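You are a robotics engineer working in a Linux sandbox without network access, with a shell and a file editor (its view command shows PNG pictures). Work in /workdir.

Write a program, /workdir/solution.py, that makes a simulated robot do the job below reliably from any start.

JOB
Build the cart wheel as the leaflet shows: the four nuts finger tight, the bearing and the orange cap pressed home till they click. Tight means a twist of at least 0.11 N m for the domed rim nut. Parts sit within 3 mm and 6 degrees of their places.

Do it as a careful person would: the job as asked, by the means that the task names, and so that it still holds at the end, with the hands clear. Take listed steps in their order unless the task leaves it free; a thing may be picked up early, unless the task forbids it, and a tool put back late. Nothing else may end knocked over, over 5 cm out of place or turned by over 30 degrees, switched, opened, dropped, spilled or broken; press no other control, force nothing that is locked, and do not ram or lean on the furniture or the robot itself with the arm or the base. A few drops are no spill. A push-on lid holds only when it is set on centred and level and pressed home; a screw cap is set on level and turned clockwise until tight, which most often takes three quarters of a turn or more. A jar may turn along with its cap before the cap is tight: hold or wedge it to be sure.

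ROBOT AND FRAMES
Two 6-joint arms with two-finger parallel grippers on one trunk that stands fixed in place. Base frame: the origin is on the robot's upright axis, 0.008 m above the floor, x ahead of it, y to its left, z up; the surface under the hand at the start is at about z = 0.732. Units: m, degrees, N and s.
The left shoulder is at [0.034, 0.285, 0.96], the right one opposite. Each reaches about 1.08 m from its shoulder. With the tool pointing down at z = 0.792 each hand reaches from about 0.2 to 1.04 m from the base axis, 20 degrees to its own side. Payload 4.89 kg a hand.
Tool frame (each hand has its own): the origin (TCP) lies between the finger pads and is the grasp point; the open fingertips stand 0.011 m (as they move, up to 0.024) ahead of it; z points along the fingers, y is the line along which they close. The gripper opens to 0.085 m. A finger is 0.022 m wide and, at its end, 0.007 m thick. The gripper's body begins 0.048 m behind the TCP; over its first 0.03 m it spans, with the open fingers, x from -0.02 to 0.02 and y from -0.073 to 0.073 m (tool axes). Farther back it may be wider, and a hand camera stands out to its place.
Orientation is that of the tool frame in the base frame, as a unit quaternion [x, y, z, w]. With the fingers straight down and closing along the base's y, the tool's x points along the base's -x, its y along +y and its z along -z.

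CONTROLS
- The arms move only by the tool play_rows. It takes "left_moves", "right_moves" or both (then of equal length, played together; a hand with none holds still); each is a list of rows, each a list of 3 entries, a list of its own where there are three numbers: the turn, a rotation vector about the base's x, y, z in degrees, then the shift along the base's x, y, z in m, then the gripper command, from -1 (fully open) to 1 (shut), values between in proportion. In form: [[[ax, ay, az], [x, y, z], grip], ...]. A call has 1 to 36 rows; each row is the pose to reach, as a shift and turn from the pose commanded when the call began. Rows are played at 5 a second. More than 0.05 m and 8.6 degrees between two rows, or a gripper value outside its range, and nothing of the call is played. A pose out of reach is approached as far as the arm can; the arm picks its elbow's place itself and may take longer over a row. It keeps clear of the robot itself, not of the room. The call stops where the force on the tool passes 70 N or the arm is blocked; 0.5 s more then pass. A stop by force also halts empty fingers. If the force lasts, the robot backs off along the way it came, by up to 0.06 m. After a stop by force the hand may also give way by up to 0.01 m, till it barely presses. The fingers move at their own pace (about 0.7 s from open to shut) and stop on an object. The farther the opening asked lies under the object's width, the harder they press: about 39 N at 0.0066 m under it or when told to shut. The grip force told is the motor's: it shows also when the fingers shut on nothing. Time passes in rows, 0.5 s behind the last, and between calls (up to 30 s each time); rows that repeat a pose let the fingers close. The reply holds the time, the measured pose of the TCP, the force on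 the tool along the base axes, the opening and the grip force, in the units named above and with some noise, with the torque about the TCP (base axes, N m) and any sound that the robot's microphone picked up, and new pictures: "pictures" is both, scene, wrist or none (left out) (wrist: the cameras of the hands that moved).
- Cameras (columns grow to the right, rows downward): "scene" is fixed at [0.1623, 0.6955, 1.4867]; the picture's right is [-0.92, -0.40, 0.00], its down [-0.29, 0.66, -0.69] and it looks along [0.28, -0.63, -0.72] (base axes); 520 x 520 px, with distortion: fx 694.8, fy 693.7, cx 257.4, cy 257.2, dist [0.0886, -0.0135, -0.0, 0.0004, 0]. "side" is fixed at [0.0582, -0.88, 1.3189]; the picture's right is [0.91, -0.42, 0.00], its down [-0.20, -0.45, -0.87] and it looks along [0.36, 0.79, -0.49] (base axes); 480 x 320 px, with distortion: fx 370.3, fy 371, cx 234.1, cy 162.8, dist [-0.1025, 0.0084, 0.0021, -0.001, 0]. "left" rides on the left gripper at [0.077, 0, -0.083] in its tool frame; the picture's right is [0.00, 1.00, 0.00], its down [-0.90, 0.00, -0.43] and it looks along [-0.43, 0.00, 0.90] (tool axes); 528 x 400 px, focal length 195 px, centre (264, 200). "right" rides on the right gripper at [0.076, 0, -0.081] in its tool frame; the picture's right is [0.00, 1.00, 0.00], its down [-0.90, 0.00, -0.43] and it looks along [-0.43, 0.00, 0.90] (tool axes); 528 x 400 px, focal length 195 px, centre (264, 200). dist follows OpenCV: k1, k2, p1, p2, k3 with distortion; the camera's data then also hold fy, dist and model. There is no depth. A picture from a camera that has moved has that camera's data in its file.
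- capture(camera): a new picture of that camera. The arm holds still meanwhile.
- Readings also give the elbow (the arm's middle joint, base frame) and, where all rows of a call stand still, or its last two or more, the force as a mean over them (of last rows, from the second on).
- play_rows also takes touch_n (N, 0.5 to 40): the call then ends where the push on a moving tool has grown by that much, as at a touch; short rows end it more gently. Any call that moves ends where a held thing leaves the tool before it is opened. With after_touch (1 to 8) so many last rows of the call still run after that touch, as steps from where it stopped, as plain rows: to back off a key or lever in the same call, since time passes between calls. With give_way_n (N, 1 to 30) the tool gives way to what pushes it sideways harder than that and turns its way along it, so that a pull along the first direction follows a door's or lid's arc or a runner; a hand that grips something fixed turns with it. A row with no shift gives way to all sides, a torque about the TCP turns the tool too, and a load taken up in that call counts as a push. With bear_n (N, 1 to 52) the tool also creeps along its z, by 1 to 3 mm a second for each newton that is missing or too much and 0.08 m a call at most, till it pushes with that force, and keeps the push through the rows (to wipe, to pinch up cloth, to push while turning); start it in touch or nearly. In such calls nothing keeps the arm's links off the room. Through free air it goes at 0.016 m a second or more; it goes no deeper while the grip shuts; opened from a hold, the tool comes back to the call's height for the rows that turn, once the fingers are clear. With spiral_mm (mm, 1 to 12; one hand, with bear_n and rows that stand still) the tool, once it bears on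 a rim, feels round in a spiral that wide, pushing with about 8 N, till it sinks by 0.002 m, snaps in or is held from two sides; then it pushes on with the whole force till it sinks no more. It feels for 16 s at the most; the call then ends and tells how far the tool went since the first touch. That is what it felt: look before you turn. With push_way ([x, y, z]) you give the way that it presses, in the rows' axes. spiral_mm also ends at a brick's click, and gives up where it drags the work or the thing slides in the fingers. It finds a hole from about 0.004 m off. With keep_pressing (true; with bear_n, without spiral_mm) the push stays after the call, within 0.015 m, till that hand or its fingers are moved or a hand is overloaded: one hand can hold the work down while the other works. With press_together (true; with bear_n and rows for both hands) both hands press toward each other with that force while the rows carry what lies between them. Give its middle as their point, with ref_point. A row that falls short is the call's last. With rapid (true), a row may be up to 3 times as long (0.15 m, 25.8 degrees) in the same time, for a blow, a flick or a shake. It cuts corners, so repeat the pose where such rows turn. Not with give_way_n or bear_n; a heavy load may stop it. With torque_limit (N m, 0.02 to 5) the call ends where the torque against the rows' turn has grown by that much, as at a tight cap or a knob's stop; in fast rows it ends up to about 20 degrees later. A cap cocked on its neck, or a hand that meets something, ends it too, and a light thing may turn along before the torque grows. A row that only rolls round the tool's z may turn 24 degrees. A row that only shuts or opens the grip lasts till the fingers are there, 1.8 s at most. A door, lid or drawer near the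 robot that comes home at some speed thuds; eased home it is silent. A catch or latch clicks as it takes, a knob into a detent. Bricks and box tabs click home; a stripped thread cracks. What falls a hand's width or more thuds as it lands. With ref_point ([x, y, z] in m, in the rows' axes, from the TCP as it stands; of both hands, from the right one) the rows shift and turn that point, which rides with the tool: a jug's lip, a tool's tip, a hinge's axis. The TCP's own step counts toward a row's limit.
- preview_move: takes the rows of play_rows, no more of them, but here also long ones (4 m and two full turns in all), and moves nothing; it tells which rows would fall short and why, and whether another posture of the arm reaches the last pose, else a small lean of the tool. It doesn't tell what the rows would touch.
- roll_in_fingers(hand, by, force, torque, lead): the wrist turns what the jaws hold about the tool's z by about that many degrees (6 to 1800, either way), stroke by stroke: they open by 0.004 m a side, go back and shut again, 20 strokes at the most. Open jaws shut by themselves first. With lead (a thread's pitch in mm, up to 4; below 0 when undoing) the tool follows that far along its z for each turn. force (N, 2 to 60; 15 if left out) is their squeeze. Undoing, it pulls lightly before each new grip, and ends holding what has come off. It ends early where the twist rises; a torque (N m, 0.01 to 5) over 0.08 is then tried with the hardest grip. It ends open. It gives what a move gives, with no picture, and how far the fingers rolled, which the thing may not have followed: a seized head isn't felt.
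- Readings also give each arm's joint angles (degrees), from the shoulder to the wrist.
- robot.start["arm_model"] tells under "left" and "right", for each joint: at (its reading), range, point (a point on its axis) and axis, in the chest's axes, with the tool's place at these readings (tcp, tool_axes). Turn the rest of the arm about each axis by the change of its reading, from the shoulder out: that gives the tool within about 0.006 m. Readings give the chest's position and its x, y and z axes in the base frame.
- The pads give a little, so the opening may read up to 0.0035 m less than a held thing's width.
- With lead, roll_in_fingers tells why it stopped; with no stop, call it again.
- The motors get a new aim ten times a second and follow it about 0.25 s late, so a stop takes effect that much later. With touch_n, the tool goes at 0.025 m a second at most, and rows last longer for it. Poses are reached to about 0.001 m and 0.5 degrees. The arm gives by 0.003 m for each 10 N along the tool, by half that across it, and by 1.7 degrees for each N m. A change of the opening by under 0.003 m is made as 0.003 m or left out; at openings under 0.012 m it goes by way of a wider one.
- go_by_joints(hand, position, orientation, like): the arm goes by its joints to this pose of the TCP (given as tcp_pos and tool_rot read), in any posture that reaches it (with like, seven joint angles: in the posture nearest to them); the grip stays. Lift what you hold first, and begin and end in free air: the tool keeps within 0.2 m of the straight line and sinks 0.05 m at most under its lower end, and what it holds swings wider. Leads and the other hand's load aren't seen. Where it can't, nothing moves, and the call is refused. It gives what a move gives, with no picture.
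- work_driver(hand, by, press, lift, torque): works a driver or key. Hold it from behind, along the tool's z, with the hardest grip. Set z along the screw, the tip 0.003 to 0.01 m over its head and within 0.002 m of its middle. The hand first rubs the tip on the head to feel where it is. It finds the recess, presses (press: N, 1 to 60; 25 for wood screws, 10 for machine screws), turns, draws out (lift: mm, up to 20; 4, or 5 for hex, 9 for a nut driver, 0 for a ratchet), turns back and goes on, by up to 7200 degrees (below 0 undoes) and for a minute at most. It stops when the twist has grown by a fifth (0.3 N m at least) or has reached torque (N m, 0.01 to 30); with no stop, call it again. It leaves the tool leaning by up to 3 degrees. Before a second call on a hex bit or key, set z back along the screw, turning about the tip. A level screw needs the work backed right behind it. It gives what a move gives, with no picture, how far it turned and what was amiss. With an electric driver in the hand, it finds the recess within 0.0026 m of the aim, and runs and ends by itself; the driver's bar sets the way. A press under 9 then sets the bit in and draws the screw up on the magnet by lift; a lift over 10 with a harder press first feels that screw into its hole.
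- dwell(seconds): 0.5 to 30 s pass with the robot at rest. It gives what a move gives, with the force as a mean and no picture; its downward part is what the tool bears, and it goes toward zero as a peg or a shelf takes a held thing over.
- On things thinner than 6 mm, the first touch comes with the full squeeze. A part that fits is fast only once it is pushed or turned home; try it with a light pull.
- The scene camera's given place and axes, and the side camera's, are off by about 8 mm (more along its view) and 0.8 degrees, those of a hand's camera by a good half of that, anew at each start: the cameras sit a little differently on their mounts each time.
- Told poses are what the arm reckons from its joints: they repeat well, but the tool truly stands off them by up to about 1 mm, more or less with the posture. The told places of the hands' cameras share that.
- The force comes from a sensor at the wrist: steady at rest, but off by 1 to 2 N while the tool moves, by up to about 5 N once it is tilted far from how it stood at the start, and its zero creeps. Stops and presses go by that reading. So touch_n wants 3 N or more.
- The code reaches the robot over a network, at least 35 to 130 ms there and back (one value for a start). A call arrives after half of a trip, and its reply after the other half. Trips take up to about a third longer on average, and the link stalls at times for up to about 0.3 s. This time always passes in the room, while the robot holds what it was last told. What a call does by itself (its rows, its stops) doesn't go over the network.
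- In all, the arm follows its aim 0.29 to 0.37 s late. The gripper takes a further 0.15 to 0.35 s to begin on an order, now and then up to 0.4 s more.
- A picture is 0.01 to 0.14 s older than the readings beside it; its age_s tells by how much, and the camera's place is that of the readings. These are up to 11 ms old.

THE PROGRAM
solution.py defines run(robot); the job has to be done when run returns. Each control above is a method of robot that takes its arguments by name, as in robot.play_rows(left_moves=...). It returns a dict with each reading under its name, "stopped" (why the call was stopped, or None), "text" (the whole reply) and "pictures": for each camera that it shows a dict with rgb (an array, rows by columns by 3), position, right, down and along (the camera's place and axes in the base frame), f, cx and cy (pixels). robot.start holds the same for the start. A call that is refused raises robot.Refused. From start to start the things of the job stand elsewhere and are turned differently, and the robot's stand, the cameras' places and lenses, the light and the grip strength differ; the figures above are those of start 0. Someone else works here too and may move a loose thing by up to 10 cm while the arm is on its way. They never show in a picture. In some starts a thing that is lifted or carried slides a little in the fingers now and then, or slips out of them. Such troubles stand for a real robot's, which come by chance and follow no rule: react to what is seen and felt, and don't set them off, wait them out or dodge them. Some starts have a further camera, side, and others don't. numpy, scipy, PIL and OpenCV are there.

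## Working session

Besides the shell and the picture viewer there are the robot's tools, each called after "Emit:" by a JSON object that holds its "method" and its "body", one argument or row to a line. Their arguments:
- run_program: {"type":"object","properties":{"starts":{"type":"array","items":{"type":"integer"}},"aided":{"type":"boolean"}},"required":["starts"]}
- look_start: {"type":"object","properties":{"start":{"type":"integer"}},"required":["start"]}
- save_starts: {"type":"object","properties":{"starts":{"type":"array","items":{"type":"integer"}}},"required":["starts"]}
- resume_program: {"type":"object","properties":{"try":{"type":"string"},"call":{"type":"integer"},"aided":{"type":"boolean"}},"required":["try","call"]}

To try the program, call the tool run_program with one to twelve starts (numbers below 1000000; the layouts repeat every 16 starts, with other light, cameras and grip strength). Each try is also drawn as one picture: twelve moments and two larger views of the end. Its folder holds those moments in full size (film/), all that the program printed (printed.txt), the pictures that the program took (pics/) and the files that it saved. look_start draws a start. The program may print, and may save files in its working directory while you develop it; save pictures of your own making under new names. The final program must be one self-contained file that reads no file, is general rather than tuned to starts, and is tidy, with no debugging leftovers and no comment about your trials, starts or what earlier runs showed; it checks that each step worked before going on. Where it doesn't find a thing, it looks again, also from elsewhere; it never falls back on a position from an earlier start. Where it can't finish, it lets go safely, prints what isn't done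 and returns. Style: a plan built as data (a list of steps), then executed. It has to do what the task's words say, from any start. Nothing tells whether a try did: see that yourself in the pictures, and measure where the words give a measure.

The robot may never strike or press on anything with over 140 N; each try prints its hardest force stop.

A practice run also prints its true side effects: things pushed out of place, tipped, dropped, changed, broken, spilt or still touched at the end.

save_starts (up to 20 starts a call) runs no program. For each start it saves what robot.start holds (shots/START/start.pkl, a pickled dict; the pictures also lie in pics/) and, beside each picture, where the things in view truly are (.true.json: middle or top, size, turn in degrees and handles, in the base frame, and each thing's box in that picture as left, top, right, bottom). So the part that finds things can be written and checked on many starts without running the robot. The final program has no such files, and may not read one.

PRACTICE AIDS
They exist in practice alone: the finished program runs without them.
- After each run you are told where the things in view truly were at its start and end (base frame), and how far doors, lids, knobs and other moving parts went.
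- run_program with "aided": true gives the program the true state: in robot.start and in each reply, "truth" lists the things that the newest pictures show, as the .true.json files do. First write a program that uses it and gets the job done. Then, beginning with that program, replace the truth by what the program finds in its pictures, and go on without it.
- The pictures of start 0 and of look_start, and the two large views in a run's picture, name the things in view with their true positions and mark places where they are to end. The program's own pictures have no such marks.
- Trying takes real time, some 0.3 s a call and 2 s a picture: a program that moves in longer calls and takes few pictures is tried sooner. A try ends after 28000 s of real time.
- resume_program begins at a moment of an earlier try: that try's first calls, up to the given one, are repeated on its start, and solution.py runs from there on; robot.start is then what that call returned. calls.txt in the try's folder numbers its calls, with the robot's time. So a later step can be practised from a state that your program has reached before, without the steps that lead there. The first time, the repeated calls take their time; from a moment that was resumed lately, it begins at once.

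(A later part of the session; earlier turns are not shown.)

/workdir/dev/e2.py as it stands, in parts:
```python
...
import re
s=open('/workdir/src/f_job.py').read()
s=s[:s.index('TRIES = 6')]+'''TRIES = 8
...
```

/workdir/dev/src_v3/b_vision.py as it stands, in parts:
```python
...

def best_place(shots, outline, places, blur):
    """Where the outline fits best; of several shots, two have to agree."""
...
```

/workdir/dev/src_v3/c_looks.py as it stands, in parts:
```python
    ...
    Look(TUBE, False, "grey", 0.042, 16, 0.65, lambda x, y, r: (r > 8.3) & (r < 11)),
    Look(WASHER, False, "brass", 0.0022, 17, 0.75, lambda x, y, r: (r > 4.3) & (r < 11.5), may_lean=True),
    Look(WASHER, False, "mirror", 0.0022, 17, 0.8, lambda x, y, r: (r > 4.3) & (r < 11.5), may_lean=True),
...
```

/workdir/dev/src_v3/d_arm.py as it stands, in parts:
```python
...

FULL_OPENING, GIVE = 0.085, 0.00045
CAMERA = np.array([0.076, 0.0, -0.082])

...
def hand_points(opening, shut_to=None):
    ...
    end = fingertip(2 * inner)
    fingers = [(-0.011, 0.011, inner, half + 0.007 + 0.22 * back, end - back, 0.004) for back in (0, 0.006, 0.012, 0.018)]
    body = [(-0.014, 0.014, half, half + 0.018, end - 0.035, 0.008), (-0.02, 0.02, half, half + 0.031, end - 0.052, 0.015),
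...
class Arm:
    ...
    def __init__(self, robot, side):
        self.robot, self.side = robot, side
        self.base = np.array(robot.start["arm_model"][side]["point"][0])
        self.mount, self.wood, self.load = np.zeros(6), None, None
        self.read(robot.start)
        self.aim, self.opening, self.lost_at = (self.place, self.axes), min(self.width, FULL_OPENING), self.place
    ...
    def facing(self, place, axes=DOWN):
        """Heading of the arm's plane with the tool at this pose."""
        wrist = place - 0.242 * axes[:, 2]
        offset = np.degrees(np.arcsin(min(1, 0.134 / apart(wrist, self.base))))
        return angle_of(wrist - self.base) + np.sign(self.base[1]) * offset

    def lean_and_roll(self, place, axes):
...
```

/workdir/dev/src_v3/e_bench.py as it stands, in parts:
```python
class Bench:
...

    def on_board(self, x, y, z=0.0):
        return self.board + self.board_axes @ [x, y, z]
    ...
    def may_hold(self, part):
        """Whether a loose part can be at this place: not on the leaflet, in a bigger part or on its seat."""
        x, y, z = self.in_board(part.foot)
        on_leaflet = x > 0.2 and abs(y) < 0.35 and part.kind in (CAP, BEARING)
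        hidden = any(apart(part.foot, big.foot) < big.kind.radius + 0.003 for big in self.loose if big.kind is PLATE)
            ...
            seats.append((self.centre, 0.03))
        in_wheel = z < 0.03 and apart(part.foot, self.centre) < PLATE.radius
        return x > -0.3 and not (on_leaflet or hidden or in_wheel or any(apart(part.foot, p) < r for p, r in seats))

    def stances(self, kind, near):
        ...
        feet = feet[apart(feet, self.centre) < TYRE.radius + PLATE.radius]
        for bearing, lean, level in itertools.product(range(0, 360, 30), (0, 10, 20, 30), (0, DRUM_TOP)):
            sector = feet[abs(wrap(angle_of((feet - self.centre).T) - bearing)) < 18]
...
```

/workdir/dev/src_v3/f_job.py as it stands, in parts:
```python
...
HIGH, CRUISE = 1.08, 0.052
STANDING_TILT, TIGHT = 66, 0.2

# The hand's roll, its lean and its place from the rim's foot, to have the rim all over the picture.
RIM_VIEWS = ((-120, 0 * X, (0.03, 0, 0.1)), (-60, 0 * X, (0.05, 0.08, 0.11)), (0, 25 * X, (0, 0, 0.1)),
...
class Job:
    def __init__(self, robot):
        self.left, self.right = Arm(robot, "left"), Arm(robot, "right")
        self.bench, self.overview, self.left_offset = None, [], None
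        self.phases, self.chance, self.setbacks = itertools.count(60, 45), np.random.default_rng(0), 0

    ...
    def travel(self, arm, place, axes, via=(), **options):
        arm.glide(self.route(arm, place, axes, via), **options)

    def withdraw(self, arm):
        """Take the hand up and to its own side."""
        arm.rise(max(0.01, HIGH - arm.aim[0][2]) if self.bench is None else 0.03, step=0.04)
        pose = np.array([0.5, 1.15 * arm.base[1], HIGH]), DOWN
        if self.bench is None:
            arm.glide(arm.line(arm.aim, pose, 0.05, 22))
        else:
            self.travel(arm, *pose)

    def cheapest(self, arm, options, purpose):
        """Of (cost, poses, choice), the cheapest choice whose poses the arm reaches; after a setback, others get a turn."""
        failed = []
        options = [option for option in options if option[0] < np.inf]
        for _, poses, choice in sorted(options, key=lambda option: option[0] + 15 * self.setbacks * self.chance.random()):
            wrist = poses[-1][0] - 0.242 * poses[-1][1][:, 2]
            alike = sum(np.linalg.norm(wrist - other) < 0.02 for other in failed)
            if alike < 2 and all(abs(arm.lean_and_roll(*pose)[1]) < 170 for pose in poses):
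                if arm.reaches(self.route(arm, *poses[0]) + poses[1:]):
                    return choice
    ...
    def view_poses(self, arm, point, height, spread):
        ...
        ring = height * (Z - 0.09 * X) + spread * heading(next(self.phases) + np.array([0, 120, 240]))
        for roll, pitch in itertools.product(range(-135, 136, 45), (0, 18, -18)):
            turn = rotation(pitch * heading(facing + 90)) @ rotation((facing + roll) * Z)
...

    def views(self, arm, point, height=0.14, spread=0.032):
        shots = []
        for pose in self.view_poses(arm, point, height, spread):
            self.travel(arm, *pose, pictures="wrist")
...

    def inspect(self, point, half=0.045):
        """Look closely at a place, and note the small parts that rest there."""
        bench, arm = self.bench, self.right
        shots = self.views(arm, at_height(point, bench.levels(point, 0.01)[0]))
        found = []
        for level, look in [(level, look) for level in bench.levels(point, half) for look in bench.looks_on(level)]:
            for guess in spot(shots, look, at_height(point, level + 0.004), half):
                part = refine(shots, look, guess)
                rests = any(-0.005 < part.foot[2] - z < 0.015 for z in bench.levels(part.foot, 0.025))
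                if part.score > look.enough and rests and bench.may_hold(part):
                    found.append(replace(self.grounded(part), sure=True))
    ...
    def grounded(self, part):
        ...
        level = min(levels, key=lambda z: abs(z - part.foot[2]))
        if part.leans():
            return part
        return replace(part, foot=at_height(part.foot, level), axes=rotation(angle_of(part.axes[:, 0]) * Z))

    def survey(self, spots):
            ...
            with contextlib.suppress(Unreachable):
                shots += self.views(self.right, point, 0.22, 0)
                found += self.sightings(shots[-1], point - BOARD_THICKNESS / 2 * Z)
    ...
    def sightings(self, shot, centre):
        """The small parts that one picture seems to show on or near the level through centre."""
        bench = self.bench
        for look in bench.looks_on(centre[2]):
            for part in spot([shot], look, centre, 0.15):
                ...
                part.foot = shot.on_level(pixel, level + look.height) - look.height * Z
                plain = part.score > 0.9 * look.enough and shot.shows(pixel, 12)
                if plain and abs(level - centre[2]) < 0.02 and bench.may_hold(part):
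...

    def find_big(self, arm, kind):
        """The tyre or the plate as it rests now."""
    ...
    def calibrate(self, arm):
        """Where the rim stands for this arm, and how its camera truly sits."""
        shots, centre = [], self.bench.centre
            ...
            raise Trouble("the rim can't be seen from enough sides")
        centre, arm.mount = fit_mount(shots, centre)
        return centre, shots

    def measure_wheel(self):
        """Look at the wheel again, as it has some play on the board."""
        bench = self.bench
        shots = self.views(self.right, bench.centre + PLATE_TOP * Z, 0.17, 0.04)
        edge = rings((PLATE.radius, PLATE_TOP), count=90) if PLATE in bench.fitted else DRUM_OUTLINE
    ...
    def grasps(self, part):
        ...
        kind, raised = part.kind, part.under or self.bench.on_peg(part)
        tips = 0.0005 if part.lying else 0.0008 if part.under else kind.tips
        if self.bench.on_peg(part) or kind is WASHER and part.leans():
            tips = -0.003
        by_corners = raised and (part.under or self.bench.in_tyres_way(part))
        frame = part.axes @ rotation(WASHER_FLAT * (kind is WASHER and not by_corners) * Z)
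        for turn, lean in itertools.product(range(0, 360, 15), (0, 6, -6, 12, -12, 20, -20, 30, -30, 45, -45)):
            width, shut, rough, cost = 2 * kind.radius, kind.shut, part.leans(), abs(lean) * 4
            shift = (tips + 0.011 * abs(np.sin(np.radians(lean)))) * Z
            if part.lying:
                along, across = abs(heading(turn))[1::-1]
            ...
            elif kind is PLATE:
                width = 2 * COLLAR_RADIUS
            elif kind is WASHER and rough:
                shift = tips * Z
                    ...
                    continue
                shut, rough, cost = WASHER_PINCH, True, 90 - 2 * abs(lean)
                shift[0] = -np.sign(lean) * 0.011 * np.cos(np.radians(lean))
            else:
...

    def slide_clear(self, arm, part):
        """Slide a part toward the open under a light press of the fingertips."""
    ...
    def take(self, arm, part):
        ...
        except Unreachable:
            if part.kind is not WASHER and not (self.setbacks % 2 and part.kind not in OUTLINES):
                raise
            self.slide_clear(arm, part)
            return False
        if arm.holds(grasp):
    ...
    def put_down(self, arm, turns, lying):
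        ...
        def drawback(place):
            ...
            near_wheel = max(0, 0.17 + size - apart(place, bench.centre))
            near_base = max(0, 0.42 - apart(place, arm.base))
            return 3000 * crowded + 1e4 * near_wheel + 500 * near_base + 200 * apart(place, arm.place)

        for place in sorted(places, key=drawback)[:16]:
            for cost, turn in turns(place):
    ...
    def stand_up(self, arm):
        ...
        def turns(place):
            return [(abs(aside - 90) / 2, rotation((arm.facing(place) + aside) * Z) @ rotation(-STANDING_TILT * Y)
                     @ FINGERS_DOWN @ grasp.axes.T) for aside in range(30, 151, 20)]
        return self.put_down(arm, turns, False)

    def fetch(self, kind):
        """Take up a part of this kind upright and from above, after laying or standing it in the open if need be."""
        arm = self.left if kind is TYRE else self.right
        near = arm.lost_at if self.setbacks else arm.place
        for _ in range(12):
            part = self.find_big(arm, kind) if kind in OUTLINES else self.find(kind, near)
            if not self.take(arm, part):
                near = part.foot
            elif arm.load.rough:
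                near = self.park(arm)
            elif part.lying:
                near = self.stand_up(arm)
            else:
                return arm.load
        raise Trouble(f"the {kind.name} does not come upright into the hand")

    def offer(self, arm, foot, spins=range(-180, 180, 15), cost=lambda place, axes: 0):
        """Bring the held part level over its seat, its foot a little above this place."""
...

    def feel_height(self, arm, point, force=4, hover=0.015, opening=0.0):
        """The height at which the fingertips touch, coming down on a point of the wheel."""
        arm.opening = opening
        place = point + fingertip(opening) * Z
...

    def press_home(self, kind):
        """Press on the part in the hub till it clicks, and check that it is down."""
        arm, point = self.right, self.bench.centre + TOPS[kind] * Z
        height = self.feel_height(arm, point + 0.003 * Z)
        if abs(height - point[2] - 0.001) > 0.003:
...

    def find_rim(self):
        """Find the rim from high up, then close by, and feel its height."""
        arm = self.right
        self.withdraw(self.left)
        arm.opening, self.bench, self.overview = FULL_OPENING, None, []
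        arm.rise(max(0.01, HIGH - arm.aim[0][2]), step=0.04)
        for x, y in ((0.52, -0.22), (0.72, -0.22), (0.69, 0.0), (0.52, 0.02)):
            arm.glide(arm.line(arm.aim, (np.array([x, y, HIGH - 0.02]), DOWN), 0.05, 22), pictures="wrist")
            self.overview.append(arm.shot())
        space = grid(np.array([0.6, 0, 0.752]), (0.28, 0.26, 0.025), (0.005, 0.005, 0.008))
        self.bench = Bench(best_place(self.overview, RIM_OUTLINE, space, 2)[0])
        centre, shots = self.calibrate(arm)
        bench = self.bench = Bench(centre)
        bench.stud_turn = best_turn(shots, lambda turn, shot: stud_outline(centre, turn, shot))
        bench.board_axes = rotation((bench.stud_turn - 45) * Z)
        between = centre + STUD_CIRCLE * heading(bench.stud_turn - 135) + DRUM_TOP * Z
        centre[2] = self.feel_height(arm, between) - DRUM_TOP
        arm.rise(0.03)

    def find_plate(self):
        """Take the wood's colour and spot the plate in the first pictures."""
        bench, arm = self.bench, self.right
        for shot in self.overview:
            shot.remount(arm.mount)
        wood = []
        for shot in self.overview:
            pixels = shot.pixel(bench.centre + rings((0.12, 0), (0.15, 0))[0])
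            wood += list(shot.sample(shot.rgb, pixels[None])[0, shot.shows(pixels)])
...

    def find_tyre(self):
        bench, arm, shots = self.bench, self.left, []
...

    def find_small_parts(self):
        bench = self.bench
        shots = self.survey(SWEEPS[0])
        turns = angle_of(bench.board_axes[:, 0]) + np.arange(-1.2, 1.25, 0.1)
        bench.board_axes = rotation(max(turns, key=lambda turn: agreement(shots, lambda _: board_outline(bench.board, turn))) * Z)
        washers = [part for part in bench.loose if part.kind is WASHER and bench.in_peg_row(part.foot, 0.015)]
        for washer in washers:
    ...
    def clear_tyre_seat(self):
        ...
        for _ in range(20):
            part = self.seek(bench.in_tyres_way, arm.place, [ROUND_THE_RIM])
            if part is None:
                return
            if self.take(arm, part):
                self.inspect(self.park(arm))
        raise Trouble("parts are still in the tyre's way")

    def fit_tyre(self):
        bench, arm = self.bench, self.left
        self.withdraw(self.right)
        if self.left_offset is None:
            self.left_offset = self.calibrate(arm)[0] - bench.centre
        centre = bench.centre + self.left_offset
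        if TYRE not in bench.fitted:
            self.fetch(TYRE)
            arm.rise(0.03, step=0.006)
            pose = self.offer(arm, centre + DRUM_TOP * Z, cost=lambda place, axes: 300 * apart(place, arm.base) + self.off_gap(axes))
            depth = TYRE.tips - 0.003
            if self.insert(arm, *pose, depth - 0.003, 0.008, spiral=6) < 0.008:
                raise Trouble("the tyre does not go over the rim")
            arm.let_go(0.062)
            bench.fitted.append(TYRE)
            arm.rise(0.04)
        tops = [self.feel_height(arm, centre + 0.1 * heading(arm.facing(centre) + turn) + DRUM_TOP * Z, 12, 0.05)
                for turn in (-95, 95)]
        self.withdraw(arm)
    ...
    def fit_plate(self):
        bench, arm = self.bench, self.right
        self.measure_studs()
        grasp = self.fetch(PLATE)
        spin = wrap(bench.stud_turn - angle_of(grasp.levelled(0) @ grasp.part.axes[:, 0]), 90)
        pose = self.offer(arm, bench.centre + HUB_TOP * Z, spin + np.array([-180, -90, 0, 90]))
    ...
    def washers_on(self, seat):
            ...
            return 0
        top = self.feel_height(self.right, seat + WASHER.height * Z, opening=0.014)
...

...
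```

View /workdir/dev/v1.png

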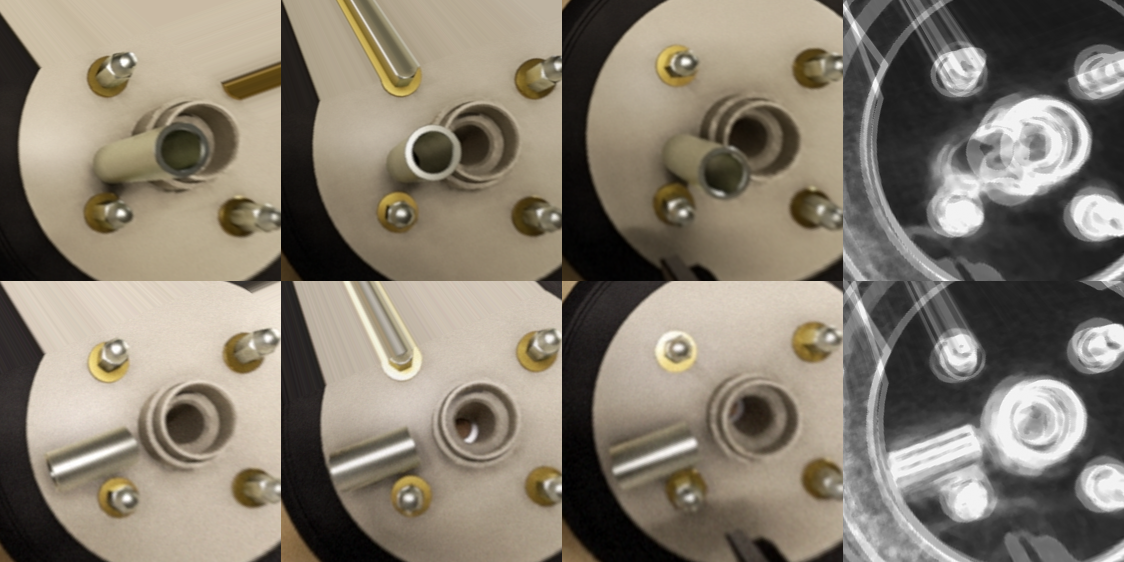

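```bash
cd /workdir && python3 - <<'EOF'
exec(open('/workdir/dev/lib.py').read())
L=[Look(TUBE, True, "glints", 0.012, 29, 0.6, lambda x, y, r: (abs(x) < 22) & (abs(y) < 11), range(0, 180, 15), True),
   Look(TUBE, False, "glints", 0.042, 16, 0.5, lambda x, y, r: (r > 7.3) & (r < 11.7))]+[l for l in LOOKS if l.kind is TUBE]
for run,st,ns in (('041',151,(796,797,798)),('041',151,(800,801,802)),('041',153,(748,749,750)),('041',153,(752,753,754)),('039',136,(625,626,627)),('040',148,(801,802,803))):
    G=shots_of(run,st); sh=[G(n) for n in ns]; c=sh[0].b[0]
    print(st,ns)
    for look in L:
        t=[(np.array(t['centre'])) for t in sh[0].truth if 'tube' in t['name']]
        gs=sorted(spot(sh,look,c+[0.01,-0.04,PLATE_TOP+0.004],0.045),key=lambda g:-g.score)[:3]
        print('  ',look.lying,look.cue,*[f"{g.score:.2f}>{p.score:.2f}{((p.foot-c)*1e3).round()}" for g in gs for p in [refine(sh,look,g)]])
EOF
```

```text
151 (796, 797, 798)
   True glints 0.58>0.61[ 26. -42.  62.] 0.55>0.59[-8. -7. 55.] 0.50>0.00[12. -4. 62.]
   False glints 0.69>0.73[ 10. -34.  59.] 0.39>0.00[-2. -2. 57.]
   True grey
   False grey 0.66>0.72[  9. -34.  59.]
151 (800, 801, 802)
   True glints 0.63>0.66[ 27. -42.  57.] 0.55>0.59[15.  0. 56.] 0.54>0.58[-12.  -6.  55.]
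   False glints 0.70>0.73[ 10. -33.  59.] 0.47>0.00[-32.   2.  63.]
   True grey
   False grey 0.61>0.67[  9. -34.  59.]
153 (748, 749, 750)
   True glints 0.66>0.71[ 27. -35.  56.] 0.57>0.63[-10.  -2.  51.] 0.55>0.00[ 8.  6. 63.]
   False glints
   True grey 0.65>0.76[ 21. -58.  52.]
   False grey
153 (752, 753, 754)
   True glints 0.69>0.72[ 26. -40.  60.] 0.58>0.60[ 18. -55.  64.] 0.58>0.61[  5. -12.  51.]
   False glints 0.44>0.00[  1. -14.  59.]
   True grey
   False grey
136 (625, 626, 627)
   True glints 0.64>0.68[ 33. -48.  58.] 0.63>0.63[  4. -15.  56.] 0.56>0.59[10.  5. 60.]
   False glints
   True grey
   False grey
148 (801, 802, 803)
   True glints 0.58>0.58[13.  2. 59.] 0.57>0.60[  3. -13.  60.] 0.57>0.60[-12.  -5.  56.]
   False glints 0.50>0.00[ 2.  0. 62.] 0.41>0.00[ 26. -40.  61.] 0.38>0.00[ 26. -23.  59.]
   True grey
   False grey
```

```bash
cd /workdir && W=170 dev/sm.sh 041 151 792 830 | grep -v -E "survey$|inspect$"; W=170 dev/lg.sh 041 151 803 812 | grep -v -E "STEP|inspect"
```

```text
792 DROP tube 11 of 18
792 TROUBLE fit_tube the spacer tube slipped out of the fingers
792 STEP fit_tube
798 survey <tube [ 28. -95. 55.] 0.00>
824 inspect <cap [-101. -338. 0.] lean=0 s=0.97 err=[-1. -0.1 -0.2] dyaw=19 tilt=0>
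828 inspect <bearing [-153. -414. 0.] lean=0 s=0.89 err=[-1.6 -0.3 -0.2] dyaw=-178 tilt=0>
 804 1468.9 play<glide r 4 [ 80.1 -75.7 137.8] F [ 1. -0. 0.] Tz=0.0 w=31.9/0 PIC
 804 1468.9 survey 
 806 1471.1 play<glide r 4 [ 80.5 -75.2 138.7] F [ 0. -0. 0.] Tz=0.0 w=31.9/0 PIC
 806 1471.1 survey 
 808 1473.9 play<glide r 7 [ 96.4 100.3 137.8] F [-0. -1. -0.] Tz=-0.02 w=31.9/0 PIC
 810 1476.7 play<glide r 7 [-86.8 107.1 137.6] F [ 1. -1. -0.] Tz=-0.01 w=31.9/0 PIC
 812 1480.0 play<glide r 8 [ -78.2 -119. 138.2] F [1. 0. 1.] Tz=-0.01 w=31.9/0 PIC
```

```bash
cd /workdir && cat > dev/t1.py <<'EOF'
exec(open('/workdir/dev/lib.py').read())
L=[Look(TUBE, True, "glints", 0.012, 29, 0.6, lambda x, y, r: (abs(x) < 22) & (abs(y) < 11), range(0, 180, 15)),
   Look(TUBE, False, "glints", 0.042, 16, 0.5, lambda x, y, r: (r > 7.3) & (r < 11.7))]+[l for l in LOOKS if l.cue=="glints" and l.kind is NUT]
for run,st,ns,at in (('041',151,(796,797,798),(10,-40)),('041',151,(800,801,802),(10,-40)),('041',153,(748,749,750),(10,-40)),('041',153,(752,753,754),(10,-40)),('039',136,(625,626,627),(10,-40)),('040',148,(801,802,803),(10,-40)),('040',145,(574,575,576),(-55,-25)),('040',145,(1072,1073,1074),(-55,-25))):
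    G=shots_of(run,st); sh=[G(n) for n in ns]; c,turn=sh[0].b
    for x in sh:
        g=x.cue('glints')
        posts=[c+rings((COLLAR_RADIUS+0.001,PLATE_TOP),(COLLAR_RADIUS,HUB_TOP))[0]]+[c+STUD_CIRCLE*heading(turn+90*k)+rings((WASHER.radius+0.0015,PLATE_TOP+0.001),(0.005,0.078))[0] for k in range(4)]
        for P in posts: cv2.fillConvexPoly(g,cv2.convexHull(np.int32(x.pixel(P).round())),0.18)
    print(st,ns[0],end=': ')
    for look in L:
        gs=sorted(spot(sh,look,c+[at[0]/1e3,at[1]/1e3,PLATE_TOP+0.004],0.045),key=lambda g:-g.score)[:2]
        print(look.kind.name[-4:],'/'*look.lying,*[f"{g.score:.2f}>{p.score:.2f}{((p.foot-c)*1e3).round().astype(int)}" for g in gs for p in [refine(sh,look,g)] if p.score>0.5],end=' | ')
    print()
EOF
python3 dev/t1.py
```

```text
151 796: tube / | tube  0.70>0.79[ 10 -34  59] | nut / | nut  | 
151 800: tube / | tube  | nut / 0.65>0.68[ 20 -29  57] 0.52>0.53[ 16 -45  54] | nut  0.63>0.69[ 21 -28  54] | 
153 748: tube / | tube  | nut / 0.64>0.67[ 14 -34  58] | nut  0.55>0.64[ 10 -36  51] | 
153 752: tube / 0.66>0.68[ 18 -54  64] | tube  | nut / 0.66>0.71[ 11 -42  69] | nut  0.62>0.66[ 10 -39  67] | 
136 625: tube / 0.51>0.52[ 30 -51  55] | tube  | nut / 0.86>0.88[ 26 -62  59] | nut  0.90>0.90[ 26 -63  60] | 
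148 801: tube / | tube  | nut / 0.51>0.53[ 53 -81  66] | nut  | 
145 574: tube / | tube  | nut / 0.69>0.70[-56 -25  61] | nut  | 
145 1072: tube / | tube  | nut / 0.61>0.64[-55 -24  61] | nut  | 
```

```bash
cd /workdir/dev && python3 - <<'EOF'
from ed import *
import re
# looks
sub('''    Look(WASHER, False, "brass"''','''    Look(TUBE, False, "glints", 0.042, 16, 0.62, lambda x, y, r: (r > 7.3) & (r < 11.7)),
    Look(WASHER, False, "brass"''')
# arm
sub('''FULL_OPENING, GIVE = 0.085, 0.00045
''','''FULL_OPENING = 0.085
GIVE = 0.00045  # m for each N along the tool
ARM_LENGTH, WRIST_ASIDE, WRIST_LENGTH, TOOL_LENGTH = 0.818, 0.134, 0.1, 0.242
UPRIGHT_REACH = 0.92
''')
sub('''        self.base = np.array(robot.start["arm_model"][side]["point"][0])
        self.mount, self.wood, self.load = np.zeros(6), None, None
''','''        self.base = np.add(robot.start["arm_model"][side]["point"][0], robot.start["chest position"])
        self.mount, self.offset, self.wood, self.load = np.zeros(6), np.zeros(3), None, None
''')
sub('''        wrist = place - 0.242 * axes[:, 2]
        offset = np.degrees(np.arcsin(min(1, 0.134 / apart(wrist, self.base))))
        return angle_of(wrist - self.base) + np.sign(self.base[1]) * offset
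''','''        wrist = place - TOOL_LENGTH * axes[:, 2]
        offset = np.degrees(np.arcsin(min(1, WRIST_ASIDE / apart(wrist, self.base))))
        return angle_of(wrist - self.base) + np.sign(self.base[1]) * offset

    def may_reach(self, place, axes):
        """Whether a pose is within the arm's length and the wrist's range."""
        across = heading(self.facing(place, axes) + 90)
        span = place - TOOL_LENGTH * axes[:, 2] - WRIST_LENGTH * unit(np.cross(axes[:, 2], across)) - self.base
        return np.linalg.norm(np.cross(span, across)) < ARM_LENGTH and abs(self.lean_and_roll(place, axes)[1]) < 170
''')
# job
redef('withdraw','''
    def withdraw(self, arm):
        """Take the hand up and to its own side."""
        arm.rise(max(0.01, HIGH - arm.aim[0][2]) if self.bench is None else 0.03, step=0.04)
        pose = np.array([0.5, 1.15 * arm.base[1], HIGH]), DOWN
        arm.glide(arm.line(arm.aim, pose, 0.05, 22) if self.bench is None else self.route(arm, *pose))

    def make_way(self, arm):
        """One arm at a time is over the bench."""
        if self.busy is not arm:
            self.withdraw(self.busy)
            self.busy = arm

    def arm_for(self, point, kind=None):
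        """The arm that fits this kind of part, unless the place is far from it and nearer to the other."""
        own = self.left if kind is TYRE else self.fitter
        return min(self.arms, key=lambda arm: max(apart(point, arm.base), UPRIGHT_REACH - 0.04) - 0.03 * (arm is own))
''')
sub('''        self.left, self.right = Arm(robot, "left"), Arm(robot, "right")
        self.bench, self.overview, self.left_offset = None, [], None
''','''        self.arms = self.left, self.right = Arm(robot, "left"), Arm(robot, "right")
        self.fitter, self.busy, self.bench, self.last_laid = self.right, self.left, None, self.right.place
''')
sub('''        arm.glide(self.route(arm, place, axes, via), **options)
''','''        self.make_way(arm)
        arm.glide(self.route(arm, place, axes, via), **options)
''')
sub('''        failed = []
        options = [option''','''        self.make_way(arm)
        failed = []
        options = [option''')
sub('''poses[-1][0] - 0.242 * poses''','''poses[-1][0] - TOOL_LENGTH * poses''')
sub('''all(abs(arm.lean_and_roll(*pose)[1]) < 170 for pose in poses)''','''all(arm.may_reach(*pose) for pose in poses)''')
sub('''itertools.product(range(-135, 136, 45), (0, 18, -18)):''','''itertools.product((-160, *range(-135, 136, 45), 160), (0, 18, -18, -32, -45)):''')
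sub('''    def views(self, arm, point, height=0.14, spread=0.032):
        shots = []
''','''    def views(self, point, height=0.14, spread=0.032, arm=None):
        arm, shots = arm or self.arm_for(point), []
''')
sub('''        bench, arm = self.bench, self.right
        shots = self.views(arm, at_height(point, bench.levels(point, 0.01)[0]))
        found = []
''','''        bench, found = self.bench, []
        shots = self.views(at_height(point, bench.levels(point, 0.01)[0]))
''')
sub('''any(-0.005 < part.foot[2] - z < 0.015''','''any(-0.005 - 0.0005 * self.setbacks < part.foot[2] - z < 0.015''')
sub('''if part.score > look.enough and rests''','''if part.score > self.enough(look) and rests''')
sub('''part.score > 0.9 * look.enough and shot''','''part.score > 0.9 * self.enough(look) and shot''')
sub('''    def inspect(self''','''    def enough(self, look):
        """The score from which a look is believed; fainter ones count after several failed tries."""
        return look.enough * (1 - 0.025 * max(0, self.setbacks - 1))

    def inspect(self''')
sub('''        if part.leans():
            return part
''','''        if part.leans() or part.kind in OUTLINES and part.foot[2] > level + 0.007:
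            return part
''')
sub('''self.views(self.right, point, 0.22, 0)''','''self.views(point, 0.22, 0)''')
redef('find_big','''
    def find_big(self, kind):
        """The tyre or the plate as it rests now: where it was last, or else as seen from high over the board."""
        bench, side = self.bench, 0.3 if kind is TYRE else -0.3
        known = [part for part in bench.loose if part.kind is kind]
        wide = [(bench.on_board(0.03, y), 0.38) for y in (side, 0, -side)]
        for guess, height in [(part.foot, None) for part in known] + wide:
            with contextlib.suppress(Unreachable):
                part = self.close_in(kind, guess, height)
                if part:
                    bench.loose = [other for other in bench.loose if other not in known] + [part]
                    return part
        raise Trouble(f"the {kind.name} is not to be seen")

    def close_in(self, kind, guess, height):
        """Follow up a sighting of a big part till the camera is right over it; None if nothing is there."""
        bench = self.bench
        for _ in range(4):
            point = at_height(guess, bench.board[2])
            shots = self.views(point, height or 2.5 * kind.radius, 0.03, self.arm_for(point, kind))
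            part = fit_round(shots, kind, bench.stances(kind, guess))
            if part.score < (0.2 if height else 0.35) or bench.in_wheel(part):
                break
            if part.score > 0.55 and apart(part.foot, guess) < 0.025 and not height:
                if kind is PLATE:
                    part.axes = part.axes @ rotation(best_turn(shots, lambda turn, _: hole_outline(part, turn)) * Z)
                return self.grounded(part)
            guess, height = part.foot, None
        return None
''')
sub('''        in_wheel = z < 0.03 and apart(part.foot, self.centre) < PLATE.radius
        return x > -0.3 and not (on_leaflet or hidden or in_wheel or any(apart(part.foot, p) < r for p, r in seats))
''','''        seated = any(apart(part.foot, seat) < radius for seat, radius in seats)
        return x > -0.3 and not (on_leaflet or hidden or seated or self.in_wheel(part))

    def in_wheel(self, part):
        low = part.foot[2] < self.centre[2] + 0.04
        return part.kind is not TYRE and low and apart(part.foot, self.centre) < PLATE.radius
''')
sub('''        x, y, z = self.in_board(part.foot)
        on_leaflet''','''        x, y, _ = self.in_board(part.foot)
        on_leaflet''')
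sub('''(0, 10, 20, 30), (0, DRUM_TOP)):''','''(0, 10, 20, 30), (0, DRUM_TOP, HUB_TOP)):''')
sub('''        centre, arm.mount = fit_mount(shots, centre)
        return centre, shots
''','''        centre, arm.mount = fit_mount(shots, centre)
        arm.wood = median_colour(shots, centre + rings((0.11, 0), (0.14, 0))[0])
        return centre, shots
''')
sub('''"""Where the rim stands for this arm, and how its camera truly sits."""''','''"""Where the rim stands for this arm, how its camera truly sits, and what colour it sees in the board."""''')
sub('''def best_place(''','''def median_colour(shots, points):
    return np.median(np.vstack([shot.sample(shot.rgb, shot.pixel(points)[None])[0, shot.shows(shot.pixel(points))]
                                for shot in shots]), 0)


def best_place(''')
sub('''self.views(self.right, bench.centre + PLATE_TOP * Z, 0.17, 0.04)''','''self.views(bench.centre + PLATE_TOP * Z, 0.17, 0.04, self.fitter)''')
# grasps
sub('''(0, 6, -6, 12, -12, 20, -20, 30, -30, 45, -45)):''','''LEANS):''')
sub('''STANDING_TILT, TIGHT = 66, 0.2
''','''STANDING_TILT, TIGHT = 66, 0.2
LEANS = 0, 6, -6, 12, -12, 20, -20, 30, -30, 45, -45, 55, -55
''')
sub('''            shift = (tips + 0.011 * abs(np.sin(np.radians(lean)))) * Z
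''','''            corner = PAD_HALF * np.sin(np.radians(lean))
            tips = min(upright_tips, 0.003) if abs(lean) > 20 and kind in (BEARING, CAP) else upright_tips
            shift = np.array([-0.7 * corner, 0, tips + abs(corner)])
''')
sub('''        tips = 0.0005 if part.lying else 0.0008 if part.under else kind.tips
        if self.bench.on_peg(part) or kind is WASHER and part.leans():
            tips = -0.003
''','''        upright_tips = 0.0005 if part.lying else 0.0008 if part.under else kind.tips
        if self.bench.on_peg(part) or kind is WASHER and part.leans():
            upright_tips = -0.003
''')
sub('''FULL_OPENING = 0.085
''','''FULL_OPENING, PAD_HALF = 0.085, 0.011
''')
sub('''fingers = [(-0.011, 0.011, inner''','''fingers = [(-PAD_HALF, PAD_HALF, inner''')
sub('''-np.sign(lean) * 0.011 * np.cos''','''-np.sign(lean) * PAD_HALF * np.cos''')
sub('''WASHER_PINCH, True, 90 - 2 * abs(lean)''','''WASHER_PINCH, True, 2 * abs(45 - abs(lean))''')
sub('''                width = 2 * COLLAR_RADIUS
''','''                width, rough = 2 * COLLAR_RADIUS, rough or lean != 0
''')
redef('slide_clear','''
    def slide(self, arm, part):
        """Slide a part under a light press of the fingertips: toward the arm if it is far off, else into the open."""
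        bench, points, options = self.bench, part.points(), []
        blocks = bench.obstacles(but=part)
        if apart(part.foot, arm.base) > UPRIGHT_REACH:
            back = angle_of(arm.base - part.foot)
            way = 0.05 * heading(back)
        else:
            back = angle_of(part.foot - bench.centre)
            way = max(0.016 * heading(np.arange(0, 360, 15)),
                      key=lambda way: sum(bench.room(points + k * way, blocks) for k in (0.25, 0.5, 1)))
        for turn, lean, ahead in itertools.product(range(0, 360, 15), (0, 15, 30, 45, 55), (0, 0.4, 0.65, 0.85)):
            axes = rotation(lean * heading(back + 90)) @ rotation((back + turn) * Z) @ DOWN
            hand = hand_points(0) @ axes.T
            touch = at_height(part.foot, points[:, 2].max()) + ahead * part.kind.radius * unit(way)
            place = touch - hand[hand[:, 2] < hand[:, 2].min() + 0.0005].mean(0)
            room = min(bench.room(place + k * way + hand, blocks) for k in (0, 0.5, 1))
            if room > 0:
                poses = [(place + 0.02 * Z, axes), (place - 0.004 * Z, axes)]
                options.append((lean + 50 * ahead - 1e4 * min(room, 0.005), poses, (place, axes)))
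        place, axes = self.cheapest(arm, options, f"get at the {part.kind.name}")
        arm.opening = 0
        self.travel(arm, place + 0.02 * Z, axes)
        if arm.lower(place, axes, min(0.012, part.kind.height) + 0.001):
            arm.play(arm.line(arm.aim, (arm.aim[0] + way, axes), 0.002, 8), bear_n=5, push_way=[0, 0, -1])
        arm.rise(0.02)
        part.foot = part.foot + way
''')
sub('''            if part.kind is not WASHER and not (self.setbacks % 2 and part.kind not in OUTLINES):
                raise
            self.slide_clear(arm, part)
''','''            if not (part.kind is WASHER or self.setbacks % 2 and part.kind is not TYRE):
                raise
            self.slide(arm, part)
''')
sub('''_wrap("slide_clear"''','''_wrap("slide"''')
sub('''            near_base = max(0, 0.42 - apart(place, arm.base))
            return 3000 * crowded + 1e4 * near_wheel + 500 * near_base + 200 * apart(place, arm.place)
''','''            near_base = max(0, 0.42 - apart(place, arm.base))
            far_off = max(0, *(apart(place, one.base) - UPRIGHT_REACH + 0.03 for one in (arm, self.owner(kind))))
            return 3000 * crowded + 1e4 * (near_wheel + far_off) + 500 * near_base + 200 * apart(place, arm.place)
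''')
sub('''    def arm_for(self, point, kind=None):
        """The arm that fits this kind of part, unless the place is far from it and nearer to the other."""
        own = self.left if kind is TYRE else self.fitter
        return min(self.arms, key=lambda arm: max(apart(point, arm.base), UPRIGHT_REACH - 0.04) - 0.03 * (arm is own))
''','''    def owner(self, kind):
        """The arm that fits this kind of part."""
        return self.left if kind is TYRE else self.fitter

    def arm_for(self, point, kind=None):
        """The part's own arm, unless the place is far from it and nearer to the other."""
        near = apart(point, self.owner(kind).base) < UPRIGHT_REACH
        return self.owner(kind) if near else min(self.arms, key=lambda arm: apart(point, arm.base))
''')
sub('''            return [(abs(aside - 90) / 2, rotation((arm.facing(place) + aside) * Z) @ rotation(-STANDING_TILT * Y)
                     @ FINGERS_DOWN @ grasp.axes.T) for aside in range(30, 151, 20)]
''','''            for aside in range(30, 151, 20):
                yaw = rotation((arm.facing(place) - np.sign(arm.base[1]) * aside) * Z)
                yield abs(aside - 90) / 2, yaw @ rotation(-STANDING_TILT * Y) @ FINGERS_DOWN @ grasp.axes.T

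''')
redef('fetch','''
    def fetch(self, kind):
        """Get a part of this kind upright into its own hand, after laying or standing it in the open if need be."""
        near = self.last_laid if self.setbacks else self.fitter.place
        for _ in range(12):
            part = self.find_big(kind) if kind in OUTLINES else self.find(kind, near)
            arm = self.busy
            if not self.take(arm, part):
                near = part.foot
            elif part.lying and not arm.load.rough and arm is self.owner(kind):
                near = self.stand_up(arm)
            elif arm.load.rough or arm is not self.owner(kind):
                near = self.park(arm)
            else:
                return arm.load
        raise Trouble(f"the {kind.name} does not come upright into the hand")
''')
redef('find_rim','''
    def find_rim(self):
        """Spot the rim from high up, choose the arm that reaches all its studs, and measure it with that arm."""
        arm, shots, self.bench = self.right, [], None
        self.make_way(arm)
        arm.opening = FULL_OPENING
        arm.rise(max(0.01, HIGH - arm.aim[0][2]), step=0.04)
        for x, y in OVERVIEW + self.chance.uniform(-0.04, 0.04, OVERVIEW.shape) * bool(self.setbacks):
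            arm.glide(arm.line(arm.aim, (np.array([x, y, HIGH - 0.02]), DOWN), 0.05, 22), pictures="wrist")
            shots.append(arm.shot())
        space = grid(np.array([0.63, 0, 0.752]), (0.32, 0.34, 0.025), (0.005, 0.005, 0.008))
        self.bench = Bench(best_place(shots, RIM_OUTLINE, space, 2)[0])
        near = apart(self.bench.centre, arm.base) + STUD_CIRCLE < UPRIGHT_REACH
        arm = self.fitter = arm if near else min(self.arms, key=lambda arm: apart(self.bench.centre, arm.base))
        centre, shots = self.calibrate(arm)
        bench = self.bench = Bench(centre)
        bench.stud_turn = best_turn(shots, lambda turn, shot: stud_outline(centre, turn, shot))
        quarters = bench.stud_turn - 45 + np.array([-90, 0, 90])
        bench.align(shots, quarters[heading(quarters) @ centre > 0])
        between = bench.on_board(0, np.copysign(STUD_CIRCLE, arm.base[1]), DRUM_TOP)
        centre[2] = self.feel_height(between) - DRUM_TOP
        arm.rise(0.03)

    def calibrate_helper(self):
        arm = self.left if self.fitter is self.right else self.right
        arm.offset = self.calibrate(arm)[0] - self.bench.centre
''')
redef('find_plate',''); redef('find_tyre','')
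sub('''        shots = self.survey(SWEEPS[0])
        turns = angle_of(bench.board_axes[:, 0]) + np.arange(-1.2, 1.25, 0.1)
        bench.board_axes = rotation(max(turns, key=lambda turn: agreement(shots, lambda _: board_outline(bench.board, turn))) * Z)
''','''        bench.align(self.survey(SWEEPS[0]), [angle_of(bench.board_axes[:, 0])])
''')
sub('''    def on_board(self''','''    def align(self, shots, about):
        """Take the board's turn from its edges; it is near one of the given turns."""
        turns = np.add.outer(about, np.arange(-1.2, 1.25, 0.1)).ravel()
        turn = max(turns, key=lambda turn: agreement(shots, lambda _: board_outline(self.board, turn)))
        self.board_axes = rotation(turn * Z)

    def on_board(self''')
sub('''        bench, arm = self.bench, self.right
        for peg in sorted''','''        bench = self.bench
        for peg in sorted''')
sub('''self.seek(bench.in_tyres_way, arm.place, [ROUND_THE_RIM])''','''self.seek(bench.in_tyres_way, self.busy.place, [ROUND_THE_RIM])''')
sub('''            if self.take(arm, part):
                self.inspect(self.park(arm))
''','''            if self.take(self.busy, part):
                self.inspect(self.park(self.busy))
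''')
redef('fit_tyre','''
    def fit_tyre(self):
        bench, arm = self.bench, self.left
        if TYRE not in bench.fitted:
            self.fetch(TYRE)
            arm.rise(0.03, step=0.006)
            pose = self.offer(arm, bench.centre + arm.offset + DRUM_TOP * Z,
                              cost=lambda place, axes: 300 * apart(place, arm.base) + self.off_gap(axes))
            if self.insert(arm, *pose, TYRE.tips - 0.003, 0.008, spiral=6) < 0.008:
                raise Trouble("the tyre does not go over the rim")
            arm.let_go(0.062)
            bench.fitted.append(TYRE)
            arm.rise(0.04)
        top = bench.centre + DRUM_TOP * Z
        sides = top + 0.1 * heading(self.fitter.facing(top) + np.array([-95, 95]))
        if max([self.feel_height(side, 12, 0.05) for side in sides]) > top[2] + 0.003:
            raise Trouble("the tyre is not down on the rim")
''')
sub('''        self.measure_studs()
        grasp = self.fetch(PLATE)
''','''        if PLATE in bench.fitted:
            return
        plate = self.find_big(PLATE) if self.setbacks else None
        if plate and apart(plate.foot, bench.centre) < TYRE.radius + PLATE.radius and self.take(self.busy, plate):
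            self.park(self.busy)
        self.measure_studs()
        grasp = self.fetch(PLATE)
''')
sub('''    def feel_height(self, arm, point, force=4, hover=0.015, opening=0.0):
        """The height at which the fingertips touch, coming down on a point of the wheel."""
''','''    def feel_height(self, point, force=4, hover=0.015, opening=0.0):
        """The height at which the fingertips touch, coming down on a point of the wheel."""
        arm = self.fitter
''')
sub('''self.feel_height(arm, point + 0.003 * Z)''','''self.feel_height(point + 0.003 * Z)''')
sub('''self.feel_height(self.right, ''','''self.feel_height(''',3)
sub('''self.views(self.right, middle)''','''self.views(middle, arm=self.fitter)''')
sub('''self.withdraw(self.right)''','''self.withdraw(self.busy)''')
sub('''                self.park(arm)
            elif arm.load:''','''                self.last_laid = self.park(arm)
            elif arm.load:''')
sub('''                axes = rotation(self.chance.uniform(0, 360) * Z)
                self.bench.loose.append(Part(part.kind, at_height(foot, self.bench.levels(foot, 1e-6)[0]), axes))
''','''                self.last_laid = at_height(foot, self.bench.levels(foot, 1e-6)[0])
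                self.bench.loose.append(Part(part.kind, self.last_laid, rotation(self.chance.uniform(0, 360) * Z)))
''')
sub('''for arm in (self.left, self.right):''','''for arm in self.arms:''',2)
sub('''    ("find the face plate", Job.find_plate),
    ("find the tyre", Job.find_tyre),
''','''    ("measure the rim with the other hand", Job.calibrate_helper),
    ("find the tyre", Job.find_big, TYRE),
    ("find the face plate", Job.find_big, PLATE),
''')
sub('''# The hand's roll, its lean''','''OVERVIEW = np.array([(0.52, -0.22), (0.72, -0.22), (0.8, -0.1), (0.69, 0.0), (0.52, 0.02)])

# The hand's roll, its lean''')
f='/workdir/src/f_job.py'; s=open(f).read(); i=s.index('    def press_home'); j=s.index('    def find_rim'); k=s.index('    def find_small_parts')
s=s[:i]+s[i:j].replace('self.right','self.fitter')+s[j:k]+s[k:].replace('self.right','self.fitter'); open(f,'w').write(s)
sub('''_say("STEP", name, *arguments)''','''_say("STEP", name, *[getattr(a, "name", a) for a in arguments])''')
EOF
cd ..; grep -n "self.right\|self.left" src/f_job.py | cut -c1-120; python3 - <<'EOF'
exec(open('/workdir/dev/lib.py').read())
print([k for k in pickle.load(open('/workdir/shots/150/start.pkl','rb')) if 'chest' in k])
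for run,st in [('041',s) for s in range(149,154)]+[('040',s) for s in range(144,149)]+[('039',s) for s in range(139,144)]:
    G=shots_of(run,st); ns=sorted(G); sh=[G(n) for n in ns[4:11]]; late=G[ns[16]]
    for x in sh: x.remount(late[1])
    c,turn=late[4]
    print(st,[round(max(agreement(sh,lambda _:board_outline(c,turn-45+q+d)) for d in np.arange(-1.2,1.25,0.3)),3) for q in (0,90)],median_colour(sh,c+rings((0.11,0),(0.14,0))[0]),late[2])
EOF
```

```text
42:        self.arms = self.left, self.right = Arm(robot, "left"), Arm(robot, "right")
43:        self.fitter, self.busy, self.bench, self.last_laid = self.right, self.left, None, self.right.place
93:        return self.left if kind is TYRE else self.fitter
593:        arm, shots, self.bench = self.right, [], None
614:        arm = self.left if self.fitter is self.right else self.right
639:        bench, arm = self.bench, self.left
['chest position', 'chest axes']
149 [np.float64(0.12), np.float64(-0.004)] [137.7 111.5  73.8] [156.3 131.1  87.3]
150 [np.float64(0.118), np.float64(-0.008)] [201.8 167.5 116.7] [214.6 182.7 132.9]
151 [np.float64(0.105), np.float64(0.006)] [155.6 129.5  88.4] [177.2 147.9 101.2]
152 [np.float64(0.083), np.float64(0.02)] [156.7 142.1  97.2] [166.  150.9 105.9]
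153 [np.float64(0.091), np.float64(0.001)] [181.6 157.7 117.9] [203.2 177.5 134.3]
144 [np.float64(0.098), np.float64(0.013)] [206.6 177.3 128.6] [235.2 209.3 155.5]
145 [np.float64(0.107), np.float64(0.001)] [123.8  97.6  63.7] [138.4 111.4  72.3]
146 [np.float64(0.095), np.float64(-0.001)] [152.2 125.1  84. ] [165.4 139.5  94.2]
147 [np.float64(0.116), np.float64(0.005)] [147.3 121.2  81.5] [159.1 132.   87.9]
148 [np.float64(0.119), np.float64(0.013)] [149.4 125.1  85.2] [168.4 139.4  93.6]
139 [np.float64(0.105), np.float64(-0.003)] [157.4 119.6  74. ] [170.6 131.6  82.3]
140 [np.float64(0.105), np.float64(-0.0)] [165.7 156.7 117.9] [173.4 163.2 122.3]
141 [np.float64(0.09), np.float64(-0.005)] [170.1 151.5 105. ] [194.7 176.1 123.5]
142 [np.float64(0.093), np.float64(0.007)] [192.  165.3 115.3] [200.4 172.6 118.8]
143 [np.float64(0.1), np.float64(0.001)] [166.4 136.8  90.5] [185.4 158.3 105.3]
```

```bash
cd /workdir && dev/build.sh
```

```text
1688 solution.py
```

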